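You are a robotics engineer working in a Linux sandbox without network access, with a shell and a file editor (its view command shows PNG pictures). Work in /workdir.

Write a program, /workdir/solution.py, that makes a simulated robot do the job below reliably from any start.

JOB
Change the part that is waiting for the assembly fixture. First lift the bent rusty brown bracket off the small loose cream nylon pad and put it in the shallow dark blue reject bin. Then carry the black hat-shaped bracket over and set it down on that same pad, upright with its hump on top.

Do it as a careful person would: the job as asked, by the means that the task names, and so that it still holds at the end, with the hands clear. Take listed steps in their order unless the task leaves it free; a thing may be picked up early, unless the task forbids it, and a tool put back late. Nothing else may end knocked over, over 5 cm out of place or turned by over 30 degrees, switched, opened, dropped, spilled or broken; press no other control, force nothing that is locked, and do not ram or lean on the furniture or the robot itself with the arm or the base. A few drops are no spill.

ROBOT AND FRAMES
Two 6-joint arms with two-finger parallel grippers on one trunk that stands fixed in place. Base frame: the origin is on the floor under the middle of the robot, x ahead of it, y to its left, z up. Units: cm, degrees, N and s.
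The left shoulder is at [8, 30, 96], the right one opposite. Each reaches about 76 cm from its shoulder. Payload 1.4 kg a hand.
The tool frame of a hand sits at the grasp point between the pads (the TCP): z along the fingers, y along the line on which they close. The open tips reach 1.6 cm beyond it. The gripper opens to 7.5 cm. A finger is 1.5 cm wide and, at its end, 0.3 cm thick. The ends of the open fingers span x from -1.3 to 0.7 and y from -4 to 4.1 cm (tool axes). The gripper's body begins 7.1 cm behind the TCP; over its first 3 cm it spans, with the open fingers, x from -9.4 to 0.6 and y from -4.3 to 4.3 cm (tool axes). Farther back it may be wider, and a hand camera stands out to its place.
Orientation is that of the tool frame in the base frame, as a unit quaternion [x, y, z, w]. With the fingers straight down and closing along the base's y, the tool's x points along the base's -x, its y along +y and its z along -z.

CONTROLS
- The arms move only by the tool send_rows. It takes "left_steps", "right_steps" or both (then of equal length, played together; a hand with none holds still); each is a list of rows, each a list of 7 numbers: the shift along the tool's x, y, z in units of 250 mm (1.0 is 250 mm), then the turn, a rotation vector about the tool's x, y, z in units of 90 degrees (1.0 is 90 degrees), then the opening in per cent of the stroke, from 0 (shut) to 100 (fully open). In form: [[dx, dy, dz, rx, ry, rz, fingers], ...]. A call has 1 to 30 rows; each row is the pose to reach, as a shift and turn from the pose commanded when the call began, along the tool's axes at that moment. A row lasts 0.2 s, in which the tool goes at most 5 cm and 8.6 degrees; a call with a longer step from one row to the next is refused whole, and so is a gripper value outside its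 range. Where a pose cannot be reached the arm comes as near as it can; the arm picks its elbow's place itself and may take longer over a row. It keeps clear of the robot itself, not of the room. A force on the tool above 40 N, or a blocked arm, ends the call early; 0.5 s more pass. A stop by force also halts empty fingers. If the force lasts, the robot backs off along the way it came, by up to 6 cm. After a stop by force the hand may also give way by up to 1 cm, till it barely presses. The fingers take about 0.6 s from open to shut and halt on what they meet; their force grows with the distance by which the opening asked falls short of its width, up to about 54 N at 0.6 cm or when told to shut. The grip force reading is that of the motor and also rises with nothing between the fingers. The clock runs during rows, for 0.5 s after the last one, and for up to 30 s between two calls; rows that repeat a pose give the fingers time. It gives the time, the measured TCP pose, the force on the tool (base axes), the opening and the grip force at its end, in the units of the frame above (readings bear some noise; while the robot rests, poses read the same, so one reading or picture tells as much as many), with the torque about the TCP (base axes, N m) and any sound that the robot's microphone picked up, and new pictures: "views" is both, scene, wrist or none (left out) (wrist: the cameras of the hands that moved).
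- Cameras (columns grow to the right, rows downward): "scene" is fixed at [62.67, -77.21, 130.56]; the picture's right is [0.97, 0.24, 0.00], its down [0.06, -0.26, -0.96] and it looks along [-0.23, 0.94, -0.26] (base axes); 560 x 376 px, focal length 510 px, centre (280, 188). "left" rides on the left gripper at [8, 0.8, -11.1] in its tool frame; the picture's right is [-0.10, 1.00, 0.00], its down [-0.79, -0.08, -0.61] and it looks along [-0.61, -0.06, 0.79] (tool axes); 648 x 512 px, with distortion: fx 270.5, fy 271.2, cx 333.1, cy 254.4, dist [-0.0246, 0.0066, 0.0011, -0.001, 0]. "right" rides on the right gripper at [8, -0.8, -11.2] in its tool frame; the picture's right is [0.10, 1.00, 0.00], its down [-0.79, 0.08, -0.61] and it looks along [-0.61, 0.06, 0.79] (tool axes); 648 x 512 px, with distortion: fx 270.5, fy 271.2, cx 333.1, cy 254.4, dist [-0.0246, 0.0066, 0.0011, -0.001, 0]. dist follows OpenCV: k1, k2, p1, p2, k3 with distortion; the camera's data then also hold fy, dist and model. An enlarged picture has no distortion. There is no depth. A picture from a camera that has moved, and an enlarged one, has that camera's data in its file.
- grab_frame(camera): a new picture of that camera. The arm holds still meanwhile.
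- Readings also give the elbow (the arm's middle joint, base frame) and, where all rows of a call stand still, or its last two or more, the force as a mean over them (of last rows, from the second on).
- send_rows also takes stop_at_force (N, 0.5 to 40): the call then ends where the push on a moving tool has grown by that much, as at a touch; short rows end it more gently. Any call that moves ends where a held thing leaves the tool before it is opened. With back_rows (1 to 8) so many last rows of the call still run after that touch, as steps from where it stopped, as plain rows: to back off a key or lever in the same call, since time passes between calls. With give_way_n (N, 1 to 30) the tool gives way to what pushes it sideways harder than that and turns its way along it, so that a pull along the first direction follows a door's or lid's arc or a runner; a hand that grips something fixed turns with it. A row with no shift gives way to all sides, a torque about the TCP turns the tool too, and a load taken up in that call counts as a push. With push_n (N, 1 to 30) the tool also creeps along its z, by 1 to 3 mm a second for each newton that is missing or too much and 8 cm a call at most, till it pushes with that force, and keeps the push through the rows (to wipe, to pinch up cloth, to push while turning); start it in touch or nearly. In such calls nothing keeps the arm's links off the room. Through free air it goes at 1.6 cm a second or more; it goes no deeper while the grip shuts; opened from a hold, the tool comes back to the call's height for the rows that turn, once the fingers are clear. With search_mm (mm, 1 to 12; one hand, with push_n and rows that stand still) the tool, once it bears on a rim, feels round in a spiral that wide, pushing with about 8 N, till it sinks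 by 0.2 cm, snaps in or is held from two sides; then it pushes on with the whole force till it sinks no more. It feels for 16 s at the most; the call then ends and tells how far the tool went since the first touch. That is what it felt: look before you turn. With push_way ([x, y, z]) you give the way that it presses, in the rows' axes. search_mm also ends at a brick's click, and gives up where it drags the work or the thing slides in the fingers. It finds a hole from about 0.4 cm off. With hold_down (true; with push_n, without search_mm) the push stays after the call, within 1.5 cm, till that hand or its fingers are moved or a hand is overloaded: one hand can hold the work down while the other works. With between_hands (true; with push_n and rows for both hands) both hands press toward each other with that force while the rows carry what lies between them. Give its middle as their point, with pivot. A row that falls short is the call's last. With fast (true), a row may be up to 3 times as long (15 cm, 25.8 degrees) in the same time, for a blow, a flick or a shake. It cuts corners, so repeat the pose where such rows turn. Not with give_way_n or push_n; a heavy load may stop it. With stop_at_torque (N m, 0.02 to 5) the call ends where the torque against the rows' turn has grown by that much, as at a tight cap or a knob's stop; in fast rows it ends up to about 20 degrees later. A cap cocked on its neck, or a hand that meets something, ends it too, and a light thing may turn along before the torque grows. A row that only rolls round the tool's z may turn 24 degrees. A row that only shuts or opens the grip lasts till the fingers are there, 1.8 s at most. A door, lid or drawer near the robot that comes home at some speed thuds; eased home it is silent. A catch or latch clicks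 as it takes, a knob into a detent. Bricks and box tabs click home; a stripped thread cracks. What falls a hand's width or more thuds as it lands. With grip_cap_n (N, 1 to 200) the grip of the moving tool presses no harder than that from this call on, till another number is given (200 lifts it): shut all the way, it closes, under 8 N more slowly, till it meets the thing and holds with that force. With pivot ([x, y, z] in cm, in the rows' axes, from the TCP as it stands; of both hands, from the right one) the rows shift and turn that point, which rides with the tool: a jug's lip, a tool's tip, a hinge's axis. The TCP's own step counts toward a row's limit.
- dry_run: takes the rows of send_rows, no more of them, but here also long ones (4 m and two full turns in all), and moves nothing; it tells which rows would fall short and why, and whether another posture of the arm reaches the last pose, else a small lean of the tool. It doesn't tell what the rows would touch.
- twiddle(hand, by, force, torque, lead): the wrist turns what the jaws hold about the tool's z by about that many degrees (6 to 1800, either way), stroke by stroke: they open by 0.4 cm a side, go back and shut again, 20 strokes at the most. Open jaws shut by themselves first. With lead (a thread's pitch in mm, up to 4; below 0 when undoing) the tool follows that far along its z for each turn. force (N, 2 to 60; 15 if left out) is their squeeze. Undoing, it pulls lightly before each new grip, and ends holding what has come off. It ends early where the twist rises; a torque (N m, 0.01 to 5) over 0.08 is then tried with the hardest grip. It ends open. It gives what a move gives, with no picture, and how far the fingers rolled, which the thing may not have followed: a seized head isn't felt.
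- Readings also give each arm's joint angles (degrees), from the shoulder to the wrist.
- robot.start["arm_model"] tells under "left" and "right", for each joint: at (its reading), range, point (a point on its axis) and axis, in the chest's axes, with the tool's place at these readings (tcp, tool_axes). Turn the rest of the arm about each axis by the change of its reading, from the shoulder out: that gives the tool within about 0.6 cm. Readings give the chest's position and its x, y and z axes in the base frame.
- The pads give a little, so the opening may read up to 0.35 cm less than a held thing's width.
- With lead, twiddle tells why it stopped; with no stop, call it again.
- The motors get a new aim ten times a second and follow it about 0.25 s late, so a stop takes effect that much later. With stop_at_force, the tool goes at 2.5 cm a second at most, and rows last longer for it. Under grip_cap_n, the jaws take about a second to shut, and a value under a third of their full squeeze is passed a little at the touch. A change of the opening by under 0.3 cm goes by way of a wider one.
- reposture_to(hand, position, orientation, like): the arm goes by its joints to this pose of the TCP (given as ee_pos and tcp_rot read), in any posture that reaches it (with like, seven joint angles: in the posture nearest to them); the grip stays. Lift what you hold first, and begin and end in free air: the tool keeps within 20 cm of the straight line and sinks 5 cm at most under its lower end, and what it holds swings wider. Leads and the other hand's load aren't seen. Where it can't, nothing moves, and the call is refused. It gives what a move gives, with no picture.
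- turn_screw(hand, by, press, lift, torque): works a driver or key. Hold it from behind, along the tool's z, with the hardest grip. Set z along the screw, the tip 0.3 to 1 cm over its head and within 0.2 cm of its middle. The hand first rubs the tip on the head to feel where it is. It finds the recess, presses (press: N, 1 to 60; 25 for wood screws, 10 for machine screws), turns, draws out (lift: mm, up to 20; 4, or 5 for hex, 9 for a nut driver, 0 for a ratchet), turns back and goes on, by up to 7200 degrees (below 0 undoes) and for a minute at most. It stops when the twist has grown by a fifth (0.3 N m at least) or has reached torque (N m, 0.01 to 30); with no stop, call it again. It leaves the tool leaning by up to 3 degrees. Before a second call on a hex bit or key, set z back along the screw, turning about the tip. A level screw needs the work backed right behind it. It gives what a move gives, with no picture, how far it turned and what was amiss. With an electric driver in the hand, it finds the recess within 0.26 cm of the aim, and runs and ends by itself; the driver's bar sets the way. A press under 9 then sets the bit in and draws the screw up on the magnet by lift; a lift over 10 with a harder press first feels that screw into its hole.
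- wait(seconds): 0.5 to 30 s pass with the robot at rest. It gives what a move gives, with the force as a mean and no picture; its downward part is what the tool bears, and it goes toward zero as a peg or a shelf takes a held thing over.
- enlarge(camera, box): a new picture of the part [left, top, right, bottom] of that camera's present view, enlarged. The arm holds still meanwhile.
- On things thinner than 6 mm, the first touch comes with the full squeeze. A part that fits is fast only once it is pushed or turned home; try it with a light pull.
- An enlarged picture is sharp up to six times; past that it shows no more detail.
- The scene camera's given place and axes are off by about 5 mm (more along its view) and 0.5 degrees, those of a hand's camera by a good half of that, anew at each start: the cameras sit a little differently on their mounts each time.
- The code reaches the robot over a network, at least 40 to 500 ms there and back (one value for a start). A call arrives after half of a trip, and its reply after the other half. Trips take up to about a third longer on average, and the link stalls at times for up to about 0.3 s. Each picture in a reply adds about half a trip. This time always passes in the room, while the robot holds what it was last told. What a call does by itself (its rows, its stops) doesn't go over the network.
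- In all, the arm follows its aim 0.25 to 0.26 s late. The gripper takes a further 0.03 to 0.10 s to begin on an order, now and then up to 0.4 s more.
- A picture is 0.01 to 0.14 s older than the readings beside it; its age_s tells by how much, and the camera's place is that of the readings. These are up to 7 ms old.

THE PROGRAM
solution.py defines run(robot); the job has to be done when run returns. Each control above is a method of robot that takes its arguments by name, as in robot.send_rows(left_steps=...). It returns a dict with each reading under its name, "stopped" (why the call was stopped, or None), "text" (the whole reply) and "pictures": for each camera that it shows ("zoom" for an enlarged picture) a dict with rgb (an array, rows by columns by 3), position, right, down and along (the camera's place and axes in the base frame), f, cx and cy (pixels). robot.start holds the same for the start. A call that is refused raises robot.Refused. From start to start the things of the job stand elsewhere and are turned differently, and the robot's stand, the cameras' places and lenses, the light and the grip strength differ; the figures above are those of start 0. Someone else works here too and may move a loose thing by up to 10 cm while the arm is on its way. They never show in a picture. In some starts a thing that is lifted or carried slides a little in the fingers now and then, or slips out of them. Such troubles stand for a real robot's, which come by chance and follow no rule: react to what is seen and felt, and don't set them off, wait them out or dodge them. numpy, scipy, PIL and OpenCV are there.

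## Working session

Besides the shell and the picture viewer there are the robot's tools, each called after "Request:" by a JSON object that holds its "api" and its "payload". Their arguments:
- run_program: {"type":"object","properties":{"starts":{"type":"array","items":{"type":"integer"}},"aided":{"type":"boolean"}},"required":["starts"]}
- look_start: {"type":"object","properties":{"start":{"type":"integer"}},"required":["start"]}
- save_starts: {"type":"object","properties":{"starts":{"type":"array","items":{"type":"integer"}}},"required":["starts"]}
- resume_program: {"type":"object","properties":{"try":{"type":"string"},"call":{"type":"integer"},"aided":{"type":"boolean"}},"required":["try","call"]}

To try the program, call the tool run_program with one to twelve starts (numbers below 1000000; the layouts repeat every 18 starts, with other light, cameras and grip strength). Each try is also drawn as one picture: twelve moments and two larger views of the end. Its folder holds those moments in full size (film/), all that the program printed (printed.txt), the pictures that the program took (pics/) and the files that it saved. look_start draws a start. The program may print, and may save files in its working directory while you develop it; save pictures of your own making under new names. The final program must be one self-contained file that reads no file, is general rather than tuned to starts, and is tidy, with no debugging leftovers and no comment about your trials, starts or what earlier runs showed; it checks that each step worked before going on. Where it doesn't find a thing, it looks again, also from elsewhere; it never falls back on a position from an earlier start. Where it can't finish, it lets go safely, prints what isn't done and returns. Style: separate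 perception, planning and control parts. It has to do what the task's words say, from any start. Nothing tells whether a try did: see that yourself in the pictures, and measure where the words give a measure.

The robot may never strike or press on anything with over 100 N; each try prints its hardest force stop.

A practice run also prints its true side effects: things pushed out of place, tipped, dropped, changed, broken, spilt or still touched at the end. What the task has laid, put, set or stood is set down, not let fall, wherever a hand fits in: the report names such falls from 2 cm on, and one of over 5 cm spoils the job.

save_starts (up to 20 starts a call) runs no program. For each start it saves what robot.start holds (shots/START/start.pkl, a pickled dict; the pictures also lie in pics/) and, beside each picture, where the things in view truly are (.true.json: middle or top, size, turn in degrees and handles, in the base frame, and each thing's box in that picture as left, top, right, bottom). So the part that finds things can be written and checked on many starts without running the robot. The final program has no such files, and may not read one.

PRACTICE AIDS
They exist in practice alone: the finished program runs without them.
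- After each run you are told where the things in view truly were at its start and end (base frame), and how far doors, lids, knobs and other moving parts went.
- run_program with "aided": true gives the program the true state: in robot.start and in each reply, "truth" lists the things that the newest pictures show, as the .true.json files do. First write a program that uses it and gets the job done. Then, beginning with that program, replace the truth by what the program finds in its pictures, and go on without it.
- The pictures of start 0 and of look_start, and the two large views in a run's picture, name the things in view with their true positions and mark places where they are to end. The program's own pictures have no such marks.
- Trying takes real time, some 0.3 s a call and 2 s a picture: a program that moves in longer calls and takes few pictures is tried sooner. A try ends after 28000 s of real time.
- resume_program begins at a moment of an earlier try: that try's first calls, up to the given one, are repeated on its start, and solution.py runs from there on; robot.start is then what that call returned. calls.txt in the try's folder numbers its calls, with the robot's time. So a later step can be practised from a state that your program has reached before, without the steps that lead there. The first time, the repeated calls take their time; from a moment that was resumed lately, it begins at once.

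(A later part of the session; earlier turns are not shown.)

```bash
cd /workdir && sed -n 520,980p solution.py
```

```text
def best_of(sightings):
    return max(sightings, key=lambda sighting: sighting.support + sighting.detail + min(sighting.seen, 0.5))


def best_fit(view, kind, guesses, reach, spread, blockers=(), tries=3):
    """The best supported sighting that any of the guesses leads to."""
    starts = [start for _, start in match_outlines(view, kind, guesses, reach, blockers)[:tries]]
    return best_of(fit_edges(view, kind.shape, start, spread, kind.cue, blockers, 0.045 * kind.shape.radius)
                   for start in [guesses[0], *starts])


def lying_at(kind, spot, step, rests):
    """Poses of a thing at a spot of the table: on each of the given rests, turned in steps."""
    attitudes = [turn("x", rest) for rest in rests]
    if kind is RUSTY and 0 in rests:
        attitudes.append(turn("y", -10))
    return [resting(kind, shift(*spot) @ turn("z", yaw) @ attitude)
            for attitude in attitudes for yaw in range(0, kind.period, step)]


def ranked_spots(view, kind, area, rests, blockers=()):
    """Likely spots in a wide picture, ordered by how well the thing's outline matches there."""
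    ranked = []
    for spot in likely_spots(view, kind, area, 20, blockers):
        matches = match_outlines(view, kind, lying_at(kind, spot, 20, rests), 0.7 * kind.shape.radius)
        if matches:
            score, frame = matches[0]
            ranked.append((score, view.behind(frame[:3, 3], resting(kind, frame)[2, 3])))
    spots = []
    for _, spot in sorted(ranked, key=lambda item: -item[0]):
        if all(np.linalg.norm(spot - other) > 0.5 * kind.shape.radius for other in spots):
            spots.append(spot)
    return spots


def identify(view, kind, spot, rests, blockers=()):
    """Find how a thing lies near a spot, on one of the given rests."""
    sway = 10 if len(kind.rests) > 1 else 1
    spread, sightings = (1, 1, 1, sway, sway, 10), []
    for rest in rests:
        found = best_fit(view, kind, lying_at(kind, spot, 10, [rest]), 0.6 * kind.shape.radius, spread, blockers, 6)
        sightings += [found, track(view, kind, found.pose, 0.5, blockers, sway)]
    return best_of(sightings)


def track(view, kind, guess, reach, blockers=(), sway=5):
    """Find a thing that lies about as guessed, up to `reach` away."""
    lean = min(np.degrees(0.7 * reach / view.depth(guess[:3, 3])), 10)
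    turns = [(0, 0, 0), (0, 0, -6), (0, 0, 6), (lean, 0, 0), (-lean, 0, 0), (0, lean, 0), (0, -lean, 0)]
    guesses = [displaced(guess, np.array((0, 0, 0, *angles))) for angles in turns]
    return best_fit(view, kind, guesses, reach, (1, 1, 1, sway, sway, 6), blockers)


def track_widely(view, kind, guess, reach, blockers):
    """Track an upright thing that may have been pushed well away; in another place it has to fit clearly better."""
    first, *others = (track(view, kind, shift(x, y) @ guess, reach, blockers) for x, y in product((0, -6, 6), repeat=2))
    better = [other for other in others if other.support + other.detail > first.support + first.detail + 0.15]
    return best_of([first, *(other for other in better if shown(other) and tilt(other.pose) < 12)])


def follow(view, kind, known, blockers):
    """Find a thing that may have been pushed along the table; None if the view leaves its place in doubt.

    The less of it shows in a new place, the better that has to fit.
    """
    def fit(start, leeway, slack):
        return fit_edges(view, kind.shape, start, (leeway, leeway, 0.02, 0.02, 0.02, leeway), kind.cue, blockers, slack)

    stayed = fit(known, 0.02, 0.1)
    if shown(stayed, CLEAR):
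        return stayed
    sightings, least = [], max(stayed.support + 0.2, PLAUSIBLE)
    for x, y, yaw in box((-7, 0, 7), (-7, 0, 7), [0]) + box([0], [0], (-12, 12)):
        guess = displaced(known, np.array((x, y, 0, 0, 0, yaw)))
        for _, match in match_outlines(view, kind, [guess], 5, blockers):
            found = fit(pose(guess[:3, :3], view.behind(match[:3, 3], known[2, 3])), 4, 1.0)
            if shown(found, least + 0.5 * (1 - found.seen), 0.35):
                sightings.append(found)
    if sightings:
        return best_of(sightings)
    return stayed if shown(stayed, 0.6, 0.6) else None


def colour_match(view, kind, frame, blockers):
    """How well (0 to 1) that which lies just inside a thing's outline has its colour."""
    _, pixels, normals, outline = visible_edges(view, kind.shape, frame, blockers)
    if not outline.any():
        return 0.0
    inside = (pixels + 0.4 * view.scale(frame[:3, 3]) * normals)[None, outline]
    hue = np.median(kind.cue(view.colours(inside)))
    return max(1 - abs(hue - np.clip(hue, *kind.hues)), 0.0)


def finger_offset(view, gap):
    """Where a view in the tool frame shows the fingers, against where they should be; None if unclear."""
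    fingers = Kind("fingers", finger_shape(gap), darkness)
    matches = match_outlines(view, fingers, [np.eye(4)], 0.6)
    starts = [shift(*start[:3, 3] + view.frame[:3, 2] * far) for _, start in matches for far in (0, -0.3, 0.3)]
    found = best_of(fit_edges(view, fingers.shape, start, (0.3, 0.3, 0.3, 0.05, 0.05, 0.05), darkness, slack=0.4)
                    for start in [np.eye(4), *starts])
    return found.pose if found.support > 0.5 else None


class Tool:
    """Where a hand is: its readings, corrected by what its camera has shown of their error.

    The error is a drift in position and a twist that stays with the arm while the wrist rolls.
    """

    def __init__(self, start, side):
        self.side, self.model = side, start["arm_model"][side]
        self.chest = pose(np.transpose(start["chest axes"]), start["chest position"])
        self.roll_sense = np.sign(np.dot(self.model["axis"][-1], self.model["tool_axes"][2]))
        self.twist, self.drift = np.eye(4), np.eye(4)
        self.held, self.grip, self.roll = None, None, 0.0
        self.read(start)

    def read(self, reply):
        rotation = Rotation.from_quat(reply[f"{self.side}_tcp_rot"]).as_matrix()
        self.reading = pose(rotation, reply[f"{self.side}_ee_pos"])
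        self.gap, self.angles = reply[f"{self.side}_finger_gap"], reply[f"{self.side}_joint angles"]
        roll = self.roll_sense * self.angles[-1]
        self.twist = turn("z", self.roll - roll) @ self.twist @ turn("z", roll - self.roll)
        self.roll = roll

    @property
    def frame(self):
        return self.drift @ self.reading @ self.twist

    @property
    def load(self):
        """The pose of the held thing; the grip is the tool's pose in that thing's frame."""
        return self.frame @ inverse(self.grip)

    def bodies(self):
        """Rough shapes, each with its pose, of the arm, its hand and what that holds."""
        arm = arm_shape(self.model, self.angles)
        hand = Shape([swollen(part, 1.0) for part in hand_parts(self.gap)])
        return [(arm, self.chest), (hand, self.frame)] + ([(self.held.shape, self.load)] if self.held else [])

    def as_read(self, frames):
        return inverse(self.drift) @ frames @ inverse(self.twist)

    def align(self, seen, known):
        """Correct the hand's pose by a thing seen from it; gives the thing's pose, or None if they don't agree.

        A difference too large for an error of the readings means that the thing has slid. Then only its slope
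        and its height tell about the hand.
        """
        relative = inverse(self.frame) @ seen
        upright = swung(self.frame, seen[:3, :3] @ known[2, :3], UP, self.frame[:3, 3])
        slid = raised(upright, known[2, 3] - (upright @ relative)[2, 3])
        for frame, most in ((known @ inverse(relative), (2.5, 10)), (slid, (3.2, 14))):
            if np.less(separation(self.reading, frame), most).all():
                self.twist = pose(self.reading[:3, :3].T @ frame[:3, :3], 0)
                self.drift = shift(*(frame - self.reading)[:3, 3])
                return frame @ relative
        return None


class Camera:
    """The scene camera, whose view the arms may block, and what it shares with those on the hands."""

    def __init__(self, robot, name, tools=()):
        self.robot, self.name, self.tools = robot, name, tools
        self.wide = View(robot.start["pictures"][name])
        self.place, self.gains = self.wide.frame, white_balance(self.wide.rgb)

    @property
    def frame(self):
        return self.place

    def blockers(self):
        return [body for tool in self.tools for body in tool.bodies()]

    def view(self, picture):
        return View({**picture, "rgb": picture["rgb"] * self.gains}, self.frame)

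    def grab(self):
        return self.view(self.robot.grab_frame(camera=self.name)["pictures"][self.name])

    def zoom(self, point, radius):
        """An enlarged view of what lies within a radius of a point."""
        self.wide.frame = self.frame
        size = self.wide.size
        extent = size * np.clip(2 * radius * self.wide.scale(point) / size.mean(), 1 / 6, 0.95)
        corner = np.clip(self.wide.project(point) - extent / 2, 0, size - extent)
        reply = self.robot.enlarge(camera=self.name, box=[int(v) for v in (*corner, *(corner + extent))])
        return self.view(reply["pictures"]["zoom"])


class HandCamera(Camera):
    """A camera on a hand; it learns how it sits on its mount from where it sees the fingers."""

    SLIDES = ((0, 0), (0.25, 0.5), (0.5, 0), (0.9, 0.4), (0.6, 1.0), (1.1, 1.3))
    SWIVELS = (0, -9, 9, -18, 18)

    def __init__(self, robot, tool):
        super().__init__(robot, tool.side)
        self.tool = tool
        self.mount = inverse(tool.reading) @ self.place
        self.offsets = []

    @property
    def frame(self):
        error = np.median(self.offsets, axis=0) if self.offsets else np.zeros(3)
        return self.tool.frame @ shift(*-error) @ self.mount

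    def blockers(self):
        tool = self.tool
        hand = [(finger_shape(tool.gap, 0.12), tool.frame), (PALM, tool.frame)]
        return hand + [(tool.held.shape, tool.load)] if tool.held else hand

    def view(self, picture):
        self.tool.reading = camera_frame(picture) @ inverse(self.mount)
        fingers_free = not self.tool.held and self.tool.gap > 5.7 and self.tool.frame[2, 3] > TABLE_Z + 3.8
        if fingers_free and "dist" not in picture:
            found = finger_offset(View(picture, self.mount), self.tool.gap)
            if found is not None:
                self.offsets.append(found[:3, 3])
        if self.tool.held:
            self.regauge(View(picture, inverse(self.tool.frame) @ self.frame))
        return super().view(picture)

    def regauge(self, view):
        """Measure, by a view in the tool frame, how the held thing sits; a slide has to fit clearly better."""
        kind, before = self.tool.held, inverse(self.tool.grip)
        fingers = [(finger_shape(self.tool.gap, 0.12), np.eye(4))]

        def fit(start, sway, slack):
            return fit_edges(view, kind.shape, start, (1, 1, 1, sway, sway, sway), kind.cue, fingers, slack)

        found = fit(before, 5, 0.05)
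        for swivel, (x, z) in product(self.SWIVELS, self.SLIDES):
            if found.detail > 0.72:
                break
            slid = fit(displaced(before, np.array((x, 0, z, 0, swivel, 0))), 0.1, 0.25)
            if slid.detail > found.detail + 0.08:
                found = fit(slid.pose, 5, 0.05)
        if min(found.detail, found.seen) > PLAUSIBLE:
            self.tool.grip = inverse(found.pose)


def box_distance(local, half):
    """Distance of points from a box round the origin; negative inside it."""
    beyond = np.array([np.abs(local[..., axis]) - size for axis, size in enumerate(half)])
    return np.sqrt(np.square(np.maximum(beyond, 0)).sum(0)) + np.minimum(beyond.max(0), 0)


class Bench:
    """Where the things were last seen. The fixture begins at x = back, a little behind the pad."""

    DEPTH = 22.0
    FIXTURE_TOP = TABLE_Z + 17

    def __init__(self):
        self.poses = {}
        self.handled, self.fallen = set(), {RUSTY: False, HAT: False}
        self.back = None

    def untouched(self, kind):
        """Whether this is the rusty bracket before it is first taken up: the thing from which the pad is known."""
        return kind is RUSTY and kind not in self.handled

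    def local(self, kind, points):
        return apply(inverse(self.poses[kind]), points)

    def bin_outline(self, points):
        """Level distance of points from the bin's mouth; negative inside it."""
        return box_distance(self.local(BIN, points)[..., :2], np.array([BIN_WIDTH, BIN_LENGTH]) / 2 - 1.2) - 1.2

    def over_bin(self, frame):
        return BIN in self.poses and self.bin_outline([frame[:3, 3]])[0] < 0

    def in_bin(self, frame):
        return self.over_bin(frame) and frame[2, 3] < TABLE_Z + BIN_HEIGHT - 3

    def area(self, kind):
        """The points of the table where a thing's middle could be."""
        anywhere, inset = kind is BIN or self.untouched(kind), 8.0 * (kind is BIN)
        front, rear = (26 + inset, 82 - inset) if anywhere else (self.back - self.DEPTH - 2, self.back + 4)
        grid = np.array(box(np.arange(front, rear), np.arange(-62 + inset, 72 - inset), [TABLE_Z]))
        return grid[self.bin_outline(grid) > 0] if kind in (HAT, PAD) else grid

    def rests(self, kind):
        """The ways a thing may lie: upright, until the robot has had it in hand."""
        return kind.rests if kind in self.handled else kind.rests[:1]

    def blockers(self, *but):
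        return [(BIN_WALLS if kind is BIN else kind.shape, frame) for kind, frame in self.poses.items()
                if kind not in but]

    def grounded(self, kind, frame, within):
        """The pose levelled and set on the surface that bears the thing there."""
        frame, surface = levelled(kind, frame, within), TABLE_Z
        if kind in (RUSTY, HAT) and self.in_bin(frame):
            surface += BIN_FLOOR
        elif kind in (RUSTY, HAT) and PAD in self.poses and np.abs(frame[2, :3]).max() > 0.9999:
            surface += PAD_HEIGHT * (level_distance(frame, self.poses[PAD]) < 2.7)
        return resting(kind, frame, surface)

    def distance(self, kind, points):
        """Distance of points from a thing; from the bin, that from its walls and the space under its lip."""
        if kind is not BIN:
            low, high = kind.shape.corners.min(0), kind.shape.corners.max(0)
            return box_distance(self.local(kind, points) - (low + high) / 2, (high - low) / 2)
        outline, above = self.bin_outline(points), points[..., 2] - TABLE_Z - BIN_HEIGHT
        beside = np.maximum(outline - BIN_LIP, BIN_TAPER * np.minimum(above, 0) / BIN_HEIGHT - 0.4 - outline)
        return np.hypot(np.maximum(beside, 0), np.maximum(above, 0)) + np.minimum(np.maximum(beside, above), 0)

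    def fixture_distance(self, points):
        """Distance of points from the fixture, which leaves some room round each small thing."""
        room = np.maximum(self.back - points[..., 0], points[..., 2] - self.FIXTURE_TOP)
        for kind, frame in self.poses.items():
            if kind is not BIN and not self.in_bin(frame):
                room = np.maximum(room, -box_distance(points[..., :2] - frame[:2, 3], np.array([8, 12])))
        return room


def weighted_support(view, kind, found, blockers):
    """A sighting counts for less if it is of only part of the thing or of the wrong colour.

    The room is full of outlines like a bracket's, so more of that has to show, and of the hat its inner edges too.
    """
    support = 0.3 * found.support + 0.82 * found.detail if kind is HAT else found.support
    share = (0.25 if kind in (RUSTY, HAT) else 0.38) + 0.8 * found.seen
    return support * min(share, 1) * colour_match(view, kind, found.pose, blockers)


def search(camera, bench, kind):
    """Look for a thing in all that a camera sees of the table."""
    view, best, rests, area = camera.grab(), Sighting(None), bench.rests(kind), bench.area(kind)
    blockers = camera.blockers() + bench.blockers(kind, PAD)

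    def in_area(point):
        return np.linalg.norm((area - point)[:, :2], axis=1).min() < 4

    for spot in list(filter(in_area, ranked_spots(view, kind, area, rests, blockers)))[:5]:
        close = camera.zoom(spot, 1.8 * kind.shape.radius)
        found = identify(close, kind, spot, rests, blockers)
        support = weighted_support(close, kind, found, blockers)
        lying = abs(lowest(kind, found.pose) - TABLE_Z) < 3.5 and (len(kind.rests) > 1 or tilt(found.pose) < 15)
        if support > best.support and lying and in_area(found.pose[:3, 3]):
            best = found._replace(support=support)
        if best.support > CERTAIN:
            break
    return best


class BinWatch:
    """Follows the bin with the scene camera, which judges distances poorly, from a place measured close by."""

    def __init__(self, camera, place):
        self.camera, self.seen_at, self.in_doubt = camera, place, False
        found = track(self.view(), BIN, place, 3, camera.blockers(), sway=1)
        if shown(found):
            self.seen_at = found.pose
        self.correction = shift(*(place - self.seen_at)[:3, 3])

    @property
    def place(self):
        return resting(BIN, levelled(BIN, self.correction @ self.seen_at, 45))

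    def view(self):
        return self.camera.zoom(self.seen_at[:3, 3], 1.8 * BIN.shape.radius)

    def moved(self):
        """Look again; True if the bin shows in a new place."""
        found = follow(self.view(), BIN, self.seen_at, self.camera.blockers())
        self.in_doubt = found is None
        if self.in_doubt or level_distance(found.pose, self.seen_at) < 1.5:
            return False
        self.seen_at = found.pose
        return True


def pad_under(rusty):
    """Where the pad is while the rusty bracket sits astride it."""
    yaw = np.degrees(np.arctan2(rusty[1, 0], rusty[0, 0]))
    return resting(PAD, shift(*rusty[:3, 3]) @ turn("z", yaw) @ shift(x=0.2) @ turn("z", 90))


# ======================================================================================
# Planning
# ======================================================================================

DOWN = pose(np.diag([-1, 1, -1]), 0)
OPENING = 6.4
HOVER, CARRY, HOME_AHEAD = 5.5, 3.4, 18.5
LEAST_SPARE, GOOD_SPARE = 0.8, 2.5
LEAST_ROOM, GOOD_ROOM = 0.0, 3.0
STOPOVER_COST, BLIND_COST, SNAG_COST = 2.0, 3.0, 2.0
LOW_SLIP_COST, HIGH_SLIP_COST = 1.2, 7.0
CLEAREST_SIGHT = unit(np.array([-0.25, 0.0, 1.0]))

# A grasp is the tool's pose in the bracket's frame, with the fingers' gap on the bracket and their opening before.
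# A target is a set of poses for a bracket, each with its cost, in the frame of the thing that is its base
# (None: in the base frame).
Grasp = namedtuple("Grasp", "frame cost gap opening parts", defaults=(BRACKET_WIDTH, OPENING, (RUSTY, HAT)))
Target = namedtuple("Target", "base poses costs")


def attitude(heading, lean):
    """The tool's orientation with the fingers leaning from straight down toward a heading."""
    return turn("z", heading) @ turn("y", -lean) @ DOWN


def backed_off(tool, height):
    """The tool pose raised within the plane of its fingers."""
    closing = tool[:3, 1]
    return shift(*height * unit((0, 0, 1) - closing * closing[2])) @ tool


def grasp_error(tool, wanted):
    """How far a tool pose is from the wanted one: along the finger pads, across them and above it."""
    miss, closing = (tool - wanted)[:3, 3], wanted[:3, 1]
    return abs(miss @ unit(np.cross(closing, UP))), abs(miss @ closing), miss[2]


class Arm:
    """What an arm can reach, and the tool poses at which it has snagged on something."""

    def __init__(self, tool):
        model = tool.model
        swivel, shoulder, _, elbow, bend, cross, roll = np.array(model["point"])
        wrist = roll + np.multiply(model["axis"][6], (cross - roll) @ model["axis"][6])
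        self.tool, self.snags = tool, []
        self.foot = apply(tool.chest, [(*swivel[:2], shoulder[2])])[0]
        self.other_hand = self.foot[:2] * (1, -1) + (HOME_AHEAD + 2.5, 0)
        self.shoulder = np.linalg.norm((shoulder - swivel)[:2])
        self.upper, self.fore, self.neck = np.linalg.norm([elbow - shoulder, bend - elbow, wrist - bend], axis=1)
        self.wrist = model["tool_axes"] @ (wrist - model["tcp"])
        bent = np.degrees(np.arccos(unit(bend - elbow) @ unit(wrist - bend)))
        self.most_bend = bent + model["range"][4][1] - model["at"][4]
        self.most_roll = model["range"][6][1]

    def heading(self, point):
        return np.degrees(np.arctan2(point[1] - self.foot[1], point[0] - self.foot[0]))

    def spare(self, frames):
        """About how far (cm) each tool pose is from the arm's limits and from where the other hand waits."""
        frames = self.tool.as_read(frames)
        wrist = apply(frames, [self.wrist])[..., 0, :] - self.foot
        out = unit(wrist * (1, 1, 0))
        pitch = np.arctan2((frames[..., :3, 2] * out).sum(-1), frames[..., 2, 2]) % (2 * np.pi)
        ahead = (wrist * out).sum(-1) - self.shoulder - self.neck * np.sin(pitch)
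        above = wrist[..., 2] - self.neck * np.cos(pitch)
        span = np.hypot(ahead, above)
        fold = np.arccos(np.clip((span ** 2 + self.fore ** 2 - self.upper ** 2) / (2 * span * self.fore), -1, 1))
        least_fold = pitch - np.arctan2(ahead, above) - np.radians(self.most_bend)
        elbow = self.fore * np.sin(np.clip(least_fold, 0, np.pi / 2))
        most_span = sum(np.sqrt(np.maximum(link ** 2 - elbow ** 2, 0)) for link in (self.upper, self.fore))
        facing = (frames[..., :3, 0] * out).sum(-1) * np.cos(pitch) - frames[..., 2, 0] * np.sin(pitch)
        roll = np.degrees(np.arccos(np.clip(facing, -1, 1)))
        apart = np.linalg.norm(frames[..., :2, 3] - self.other_hand, axis=-1)
        return np.min([most_span - span, span - 15, np.degrees(fold - least_fold) / 3,
                       (self.most_roll - roll) / 10, apart - 16], axis=0)

    def within_reach(self, frame):
        """The tool pose, leant outward as far as the arm needs to get there."""
```

```bash
cd /workdir && sed -n 980,1420p solution.py
```

```text
        """The tool pose, leant outward as far as the arm needs to get there."""
        axis = unit(np.cross(frame[:3, 3] - self.foot, (0, 0, 1)))
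        leant = np.repeat(frame[None], 160, axis=0)
        leans = Rotation.from_rotvec(np.outer(np.arange(160) / 2, axis), degrees=True)
        leant[:, :3, :3] = leans.as_matrix() @ frame[:3, :3]
        return leant[np.minimum(self.spare(leant), LEAST_SPARE).argmax()]


def outline_points(kind):
    low, high = kind.shape.corners.min(0), kind.shape.corners.max(0)
    return np.array(box(np.linspace(low[0], high[0], 5), (low[1], high[1]), (low[2], high[2])))


def hand_room(bench, tools, part, opening):
    """The room round the hand at each tool pose, not counting the part that it handles.

    Near the fingertips, which the hand camera guides, a gap to the table or the pad counts for more.
    """
    points = apply(tools, hand_points(opening))
    weight = np.clip(12 / np.linalg.norm(hand_points(opening)[:, ::2], axis=1), 1, 6)
    ground = points[..., 2] - TABLE_Z
    if PAD in bench.poses:
        ground = np.minimum(ground, bench.distance(PAD, points))
    gaps = [(ground + 0.4) * weight - 0.4]
    gaps += [bench.distance(kind, points) for kind in bench.poses if kind not in (part, PAD)]
    if bench.back is not None:
        gaps.append(bench.fixture_distance(points))
    return np.min(gaps, axis=(0, -1))


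def part_room(bench, frames, part):
    points = apply(frames, outline_points(part))
    return np.min([bench.distance(kind, points) for kind in bench.poses if kind is not part], axis=(0, -1))


def view_room(bench, tools, points):
    """By how much the line from the hand camera to a point clears the bin's walls."""
    return bench.distance(BIN, np.linspace(points, apply(tools, [CAMERA_PLACE])[..., 0, :], 20)).min(0)


def shortfall(value, least, good):
    """A cost that is nil where a value is good, grows below that and is infinite below the least."""
    return np.where(value < least, np.inf, np.square(np.maximum(good - value, 0) / (good - least)))


def reach_costs(arm, tools):
    """The cost of each tool pose for how far it leans and for its nearness to the arm's limits and to snags."""
    costs = 5 * shortfall(arm.spare(tools), -0.5, GOOD_SPARE) + shortfall(tilt(tools), 122, 160)
    for snag in arm.snags:
        costs += SNAG_COST * ((level_distance(tools, snag) < 3.5) & (tools[..., :3, 0] @ snag[:3, 0] > 0.96))
    return costs


def room_costs(bench, tools, part, opening):
    return 10 * shortfall(hand_room(bench, tools, part, opening), LEAST_ROOM, GOOD_ROOM)


def cheapest(arm, bench, tools, costs, part, opening):
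    """The least total cost among tool poses with costs of their own, and the index of that pose."""
    costs, best = costs + reach_costs(arm, tools), (np.inf, 0)
    order = np.argsort(costs)
    for first in range(0, len(order), 200):
        batch = order[first:first + 200]
        if costs[batch[0]] >= best[0]:
            break
        totals = costs[batch] + room_costs(bench, tools[batch], part, opening)
        best = min(best, (totals.min(), batch[totals.argmin()]))
    return best


def pinch(heading, lean, depth):
    """A tool pose with the fingertips over the origin, their lowest corners at a depth."""
    frame = attitude(0, lean)
    middle, *tips = apply(frame, [(0.1, 0, 1.2), *FINGER_TIP])
    return turn("z", heading) @ shift(-middle[0], 0, depth - min(tip[2] for tip in tips)) @ frame


def spanning_pinch(heading, lean, roll):
    """A pinch on the rusty bracket from the tip of its bent flange to the far shoulder of its hump."""
    corners = apply(turn("y", -roll), RUSTY.shape.corners)
    shoulder = apply(turn("y", -roll), [(-2.16, 0, BRACKET_HEIGHT / 2)])[0]
    middle = (shoulder[0] + corners[:, 0].max()) / 2
    return turn("y", roll) @ shift(middle) @ pinch(heading, lean, shoulder[2] - 1.1)


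def bracket_grasps():
    """Ways to hold a bracket, whichever way up it lies."""
    grasps, over = [], turn("x", 180)
    for along, across in ((0, 90), (180, -90)):
        # Upright: across its width, by the walls of its hump, or spanning, which lets the hand lean sideways.
        for lean in range(0, 60, 4):
            steep = 0.02 * max(20 - lean, 0)
            grasps.append(Grasp(pinch(along, lean, -0.8), steep))
            grasps.append(Grasp(pinch(across, lean, -0.3), steep, 4.8, 6.2))
            grasps.append(Grasp(spanning_pinch(across, lean, 19), steep + 1.6, 6.5, STROKE, (RUSTY,)))
        for lean in range(40, 58, 3):
            # Far away: by the end or the side that is nearest.
            grasps.append(Grasp(turn("z", along) @ shift(-1.5) @ pinch(0, lean, -0.3), 2.0))
            grasps.append(Grasp(turn("z", across) @ shift(-0.9) @ pinch(0, lean, -0.1), 2.5, 4.7, 6.2))
        for lean in range(12, 56, 8):
            # Propped on something: across its width, less deep.
            grasps.append(Grasp(pinch(along, lean, -0.1), 1.5))
            # Upside down: across its width, or from inside a wall to the tip of its flange.
            grasps += [Grasp(shift(x) @ over @ pinch(along, lean, -0.5), 1.0) for x in (-2.3, 2.3)]
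            grasps.append(Grasp(shift(3.3) @ over @ pinch(across, lean, -0.6), 1.0, 2.3, 4.2, (RUSTY,)))
            grasps.append(Grasp(shift(-3.3) @ over @ pinch(across, lean, -0.3), 2.0, 2.2, 4.2))
            # On its edge: by the walls of its hump, or from its top to the sole of a flange.
            for edge in (turn("x", 90), turn("x", -90)):
                grasps.append(Grasp(shift(z=0.4) @ edge @ pinch(across, lean, 0.9), 1.0, 4.9, OPENING))
                grasps.append(Grasp(shift(-2.3) @ edge @ pinch(along, lean, -0.3), 1.0, BRACKET_HEIGHT, 4.2))
    return grasps


def let_down(kind, spots, costs, rests, height):
    """Poses, with costs, of a bracket at spots of a level surface: on a rest, or on an edge from which it tips there.

    The given costs are by rest and spot.
    """
    slopes = {0: product(range(-36, 37, 12), (-19, -10, 0, 10)), 180: product(range(-24, 25, 12), (-12, 0, 12))}
    poses, totals = [], []
    for rest, cost in zip(rests, np.broadcast_to(costs, (len(rests), len(spots)))):
        able = np.isfinite(cost)
        for across, along in slopes.get(rest, [(0, 0)]):
            poses.append(spots[able] @ resting(kind, turn("x", across) @ turn("y", along) @ turn("x", rest), height))
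            totals.append(cost[able] + (across / 30) ** 2 + abs(along) / 15 + (rest != 0))
    return np.concatenate(poses), np.concatenate(totals)


def bin_target():
    """Poses of the rusty bracket on the bin's floor, any way up."""
    empty = Bench()
    empty.poses[BIN] = shift(z=TABLE_Z + BIN_HEIGHT / 2)
    spots = np.array([shift(x, y) @ turn("z", yaw) for x, y, yaw in
                      box(np.linspace(-5, 5, 11), np.linspace(-10.5, 10.5, 8), range(0, 360, 18))])
    poses, costs = let_down(RUSTY, spots, 0.0, RUSTY.rests, TABLE_Z + BIN_FLOOR)
    costs += 5 * shortfall(part_room(empty, poses, RUSTY), 1.5, GOOD_ROOM + 0.5)
    able = np.isfinite(costs)
    return Target(BIN, inverse(empty.poses[BIN]) @ poses[able], costs[able])


def pad_target():
    """Poses of the hat on the pad. Laid across, it would drop over the pad; along a diagonal it bears best."""
    yaws = np.arange(0, 360, 4)
    skew = np.abs((yaws + 90) % 180 - 90)
    poses = np.array([shift(z=(PAD_HEIGHT + BRACKET_HEIGHT) / 2) @ turn("z", yaw) for yaw in yaws])
    return Target(PAD, poses[skew <= 60], np.square((skew[skew <= 60] - 34) / 22))


GRASPS = bracket_grasps()


def pick_costs(arms, bench, part, frames):
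    """The cost of taking a part up at each of its poses, by arm, grasp and pose."""
    table = np.full((len(arms), len(GRASPS), len(frames)), np.inf)
    for (a, arm), (g, grasp) in product(enumerate(arms), enumerate(GRASPS)):
        if part in grasp.parts:
            tools = frames @ grasp.frame
            table[a, g] = grasp.cost + reach_costs(arm, tools)
            tips = np.concatenate(mirrored(FINGER_TIP, grasp.gap))
            table[a, g, bench.distance(PAD, apply(tools, tips)).min(-1) < 0.1] = np.inf
            able = np.isfinite(table[a, g])
            if able.any():
                blind = view_room(bench, tools[able], frames[able, :3, 3]) < 0.5
                table[a, g, able] += room_costs(bench, tools[able], part, grasp.opening) + BLIND_COST * blind
    return table


def placed(bench, target):
    return target.poses if target.base is None else bench.poses[target.base] @ target.poses


def firm(grasp):
    """Only across its width is a bracket held by parallel faces; off sloping ones it soon slips once it slides."""
    return grasp.gap == BRACKET_WIDTH


def slip_costs(bench, part, target):
    """The cost of each grasp for how easily it loses the part, which is worst on the high way over the bin's rim."""
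    stays_low = target.base is not BIN or (part in bench.poses and bench.in_bin(bench.poses[part]))
    return np.where([firm(grasp) for grasp in GRASPS], 0, LOW_SLIP_COST if stays_low else HIGH_SLIP_COST)


def onward_costs(arms, bench, part, target, picks):
    """The cost of bringing a part to a target, by arm and grasp, for those that can take it up."""
    table, frames = np.full(picks.shape[:2], np.inf), placed(bench, target)
    for a, g in np.argwhere(np.isfinite(picks).any(-1)):
        table[a, g] = cheapest(arms[a], bench, frames @ GRASPS[g].frame, target.costs, part, GRASPS[g].opening)[0]
    return table + slip_costs(bench, part, target)


def free_spots(bench, part):
    """Spots on the open table in front of the fixture where a part fits, and their costs; the edge is dearer."""
    xs, ys = bench.back - np.array([17.5, 14, 10]), bench.poses[PAD][1, 3] + np.arange(-24, 25, 2)
    spots = np.array([shift(x, y) @ turn("z", yaw) for x, y, yaw in box(xs, ys, range(0, 360, 15))])
    spots = spots[bench.bin_outline(spots[:, :3, 3]) > 0]
    spots = spots[part_room(bench, spots @ resting(part, np.eye(4)), part) > 2.5]
    return spots, np.interp(spots[:, 0, 3], xs, (2.5, 0.9, 0))


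def table_target(bench, part):
    return Target(None, *let_down(part, *free_spots(bench, part), part.rests, TABLE_Z))


def stopover(arms, bench, part, target, rests):
    """Poses on the table, each with the cost of taking the part up again there and bringing it to a target."""
    spots, costs = free_spots(bench, part)
    frames = np.concatenate([spots @ resting(part, turn("x", rest)) for rest in rests])
    picks = pick_costs(arms, bench, part, frames)
    onward = (picks + onward_costs(arms, bench, part, target, picks)[..., None]).min((0, 1))
    return Target(None, *let_down(part, spots, STOPOVER_COST + costs + onward.reshape(len(rests), -1), rests, TABLE_Z))


def plan_pick(arms, bench, part, target):
    """Which arm is to take a part, and where it is to bring it first; None if there is no way."""
    picks = pick_costs(arms, bench, part, bench.poses[part][None])

    def option(first):
        totals = (picks[..., 0] + onward_costs(arms, bench, part, first, picks)).min(1)
        return totals.min(), totals.argmin(), first

    best = option(target)
    if best[0] > picks.min() + STOPOVER_COST:
        rests = part.rests if tilt(bench.poses[part]) > 45 else part.rests[:1]
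        best = min(best, option(stopover(arms, bench, part, target, rests)), key=lambda choice: choice[0])
    return best[1:] if np.isfinite(best[0]) else None


def moving_costs(arm, tools):
    """A small cost for turning and shifting the hand, which keeps a choice from changing for nothing."""
    turning = np.linalg.norm(tools[..., :3, :3] - arm.tool.frame[:3, :3], axis=(-2, -1))
    return 0.7 * (np.minimum(turning, 1) + np.minimum(level_distance(tools, arm.tool.frame) / 6, 1) ** 2)


def choose_grasp(arm, bench, part, target):
    """The best grasp for bringing a part to a target; None if there is none."""
    picks = pick_costs([arm], bench, part, bench.poses[part][None])
    costs = picks[0, :, 0] + onward_costs([arm], bench, part, target, picks)[0]
    costs += moving_costs(arm, bench.poses[part] @ np.array([grasp.frame for grasp in GRASPS]))
    return GRASPS[costs.argmin()] if np.isfinite(costs.min()) else None


def release_opening(tool):
    return min(round(tool.gap + 1.5, 1), STROKE)


def choose_goal(arm, bench, target):
    """The target cut down to its best pose for what the arm holds; the cost is infinite if there is none."""
    tool = arm.tool
    tools = placed(bench, target) @ tool.grip
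    costs = target.costs + moving_costs(arm, tools)
    cost, index = cheapest(arm, bench, tools, costs, tool.held, release_opening(tool))
    return Target(target.base, target.poses[index] if np.isfinite(cost) else None, cost)


def leg(arm, start, end):
    """Tool poses along a straight line, with heading, roll and lean changing evenly."""
    ends = [np.append(frame[:3, 3], Rotation.from_matrix((frame @ DOWN)[:3, :3]).as_euler("ZXY"))
            for frame in (start, end)]
    distance, angle = separation(start, end)
    steps = np.linspace(*ends, 2 + int(max(distance, angle / 4)))[1:]
    return [arm.within_reach(pose(Rotation.from_euler("ZXY", step[3:]).as_matrix(), step[:3]) @ DOWN) for step in steps]


def way_room(arm, bench, stations):
    """The least room round the hand and what it holds, on straight legs from station to station."""
    tool = arm.tool
    tools = np.concatenate([leg(arm, a, b) for a, b in zip([stations[0], *stations], stations)])
    room = hand_room(bench, tools, tool.held, round(tool.gap, 1) if tool.held else STROKE).min()
    return min(room, 1.5 * part_room(bench, tools @ inverse(tool.grip), tool.held).min()) if tool.held else room


def route(arm, bench, end):
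    """Stations on the way to a pose: up, across (in a bow toward the robot if need be) and down.

    A held part may fall, so it keeps low and over the table, and makes do with the room that there is at the ends.
    """
    start, options = arm.tool.frame, []
    enough, climbing_cost, front = GOOD_ROOM, 1, -np.inf
    if arm.tool.held:
        enough = np.clip(min(way_room(arm, bench, [frame]) for frame in (start, end)) - 0.4, 0.7, GOOD_ROOM - 0.5)
        climbing_cost, front = 4, bench.back - bench.DEPTH + 6
    detours = product((0, 1, *range(2, 17, 2)), (0, 6, 12))
    for extra, bow in sorted(detours, key=lambda detour: climbing_cost * detour[0] + detour[1]):
        tops = [raised(frame, max(start[2, 3], end[2, 3]) + extra - frame[2, 3]) for frame in (start, end)]
        stations = [tops[0], *(shift(x=-np.clip(top[0, 3] - front, 0, bow)) @ top for top in tops if bow), tops[1]]
        room = way_room(arm, bench, stations)
        if room >= enough:
            return [*stations, end]
        options.append((room - (extra + bow) / 50, [*stations, end]))
    room, stations = max(options, key=lambda option: option[0])
    return stations if room > 1 else None


def drawn_out(arm, bench):
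    """The tool pose drawn back from the fixture to over the open table, as far as the things there allow."""
    start = arm.tool.frame
    enough = min(way_room(arm, bench, [start]), GOOD_ROOM) - 0.5
    distance = arm.tool.load[0, 3] - (bench.back - bench.DEPTH / 2)
    ends = (shift(x=-step) @ start for step in np.arange(distance, 2, -1))
    return next((end for end in ends if way_room(arm, bench, [start, end, raised(end, BIN_HEIGHT)]) > enough), start)


def home_pose(arm):
    return shift(arm.foot[0] + HOME_AHEAD, arm.foot[1], TABLE_Z + 15) @ attitude(0, 12)


def facing_pose(arm, point):
    """A tool pose near home from which the hand camera looks across the table toward a point."""
    place = home_pose(arm)[:3, 3] + (1, 0, 3)
    heading = np.degrees(np.arctan2(point[1] - place[1], point[0] - place[0]))
    return shift(*place) @ attitude(np.clip(heading, -40, 40), 44)


def viewpoint(arm, bench, point):
    """A tool pose high over the table from which the hand camera sees a point clear of the fingers, and its cost."""
    toward = shift(point[0], point[1], TABLE_Z + 15) @ turn("z", arm.heading(point))
    tools = np.array([arm.within_reach(toward @ shift(x, y) @ attitude(heading, 12))
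                      for x, y, heading in box(range(-28, 5, 4), (-7, 0, 7), (-30, 0, 30))])
    sight = apply(inverse(tools), [point])[:, 0] - CAMERA_PLACE
    costs = 40 * (1 - unit(sight) @ CLEAREST_SIGHT) + np.linalg.norm(sight, axis=1) / 20
    costs += shortfall(arm.spare(tools), 0.5, LEAST_SPARE) + shortfall(tilt(tools), 115, 160)
    costs += shortfall(hand_room(bench, tools, None, STROKE), GOOD_ROOM - 1, GOOD_ROOM + 1)
    costs += level_distance(tools, arm.tool.frame) / 60
    costs += np.maximum(GOOD_ROOM - view_room(bench, tools, point), 0)
    return tools[costs.argmin()], costs.min()


# ======================================================================================
# Control
# ======================================================================================

TRAVEL_PACE, LIFTING_PACE, CAREFUL_PACE = (2.8, 6.0), (1.0, 3.0), (0.6, 3.0)
GUARD_FORCE, SOFT_GRIP, FULL_GRIP = 24, 18, 200
FEELING_STEP, LIGHT_PRESS, FIRM_PRESS, JOINT_PLAY = 0.55, 0.4, 1.5, 1.2


class Setback(Exception):
    """A step went wrong; the job may go on after another look."""


class GiveUp(Exception):
    """The job cannot be finished."""


def paced(frames, pace):
    """A path cut into rows that start and end softly; pace is the most cm and degrees in a row."""
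    steps = [offset(a, b) for a, b in zip(frames, frames[1:])]
    effort = np.cumsum([0] + [np.max(np.linalg.norm(step.reshape(2, 3), axis=1) / pace) + 1e-6 for step in steps])
    eased = (1 - np.cos(np.linspace(0, np.pi, int(np.pi / 2 * effort[-1]) + 3)[1:])) / 2
    marks = np.minimum(np.interp(eased * effort[-1], effort, range(len(frames))), len(steps) - 1e-6)
    return [displaced(frames[int(mark)], steps[int(mark)] * (mark % 1)) for mark in marks]


class Hand:
    """One arm with its gripper and camera."""

    def __init__(self, robot, side, bench):
        self.robot, self.bench = robot, bench
        self.tool = Tool(robot.start, side)
        self.camera = HandCamera(robot, self.tool)
        self.arm = Arm(self.tool)
        self.opening, self.least_gap = STROKE, None

    @property
    def slipped(self):
        """Whether the fingers have shut further than the thing that they took up would let them."""
        return self.tool.held and not self.least_gap

    def send(self, readings, **options):
        """Play tool poses, as the robot reads them, as rows; gives the reason if it stopped early."""
        tool = self.tool
        steps = inverse(tool.reading) @ np.array(readings)
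        turns = Rotation.from_matrix(steps[:, :3, :3]).as_rotvec(degrees=True)
        rows = np.column_stack([steps[:, :3, 3] / 25, turns / 90, np.full(len(steps), 100 * self.opening / STROKE)])
        try:
            reply = self.robot.send_rows(**{f"{tool.side}_steps": rows.tolist()}, **options)
        except self.robot.Refused as refusal:
            raise Setback(f"a move was refused ({refusal})") from None
        tool.read(reply)
        if self.least_gap and (tool.gap < self.least_gap or "left the tool" in (reply["stopped"] or "")):
            self.least_gap = None
            raise Setback(f"the {tool.held.name} has slipped")
        return reply["stopped"]

    def glide(self, end, pace, **options):
        """Go straight toward a pose; gives the reason if the robot stopped early."""
        rows = self.tool.as_read(paced([self.tool.frame, *leg(self.arm, self.tool.frame, end)], pace))
        for first in range(0, len(rows), 30):
            stopped = self.send(rows[first:first + 30], **options)
            if stopped:
                return stopped
        return None

    def is_at(self, end, distance, angle):
        return np.less(separation(self.tool.frame, self.arm.within_reach(end)), (distance, angle)).all()

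    def move(self, end, pace=TRAVEL_PACE):
        """Go straight to a pose through free air. If the hand ends far off, a second go has to bring it close."""
        if self.is_at(end, 1.2, 4):
            return
        for distance in (2.5, 1.5):
            stopped = self.glide(end, pace)
            if stopped:
                break
            if self.is_at(end, distance, 6):
                return
        self.arm.snags.append(end)
        raise Setback(f"the {self.tool.side} hand did not get through ({stopped or 'it fell short'})")

    def travel(self, end):
        """Go to a pose over and round whatever is in the way."""
        stations = route(self.arm, self.bench, end)
        if stations is None:
            raise Setback(f"the {self.tool.side} hand has no clear way")
        for station in stations:
            self.move(station)

    def settle(self, end, tolerance, leeway=0.0):
        """Go slowly and straight to a pose, and make up for what the soft joints leave over.

        A small turn, and a difference in height within the leeway, are left as they are.
        """
        end, stops = self.arm.within_reach(end), 0

        def remainder():
            miss = offset(self.tool.frame, end)
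            miss[2] *= abs(miss[2]) > leeway
            miss[3:] *= np.linalg.norm(miss[3:]) > 2.5
            return miss

        way, short = unit(remainder()[:3]), np.inf
        for share in (1.0, 0.8, 0.7, 0.7):
            if np.linalg.norm(remainder()) < tolerance:
                return
            aim = displaced(self.tool.frame, share * remainder())
            stops += bool(self.glide(aim, CAREFUL_PACE, stop_at_force=GUARD_FORCE))
            before, short = short, remainder()[:3] @ way
            if stops > 1 or (short > 3 and not stops) or (min(before, short) > 1.2 and before - short < 0.2):
                self.arm.snags.append(end)
                raise Setback(f"the {self.tool.side} hand has met something")
```

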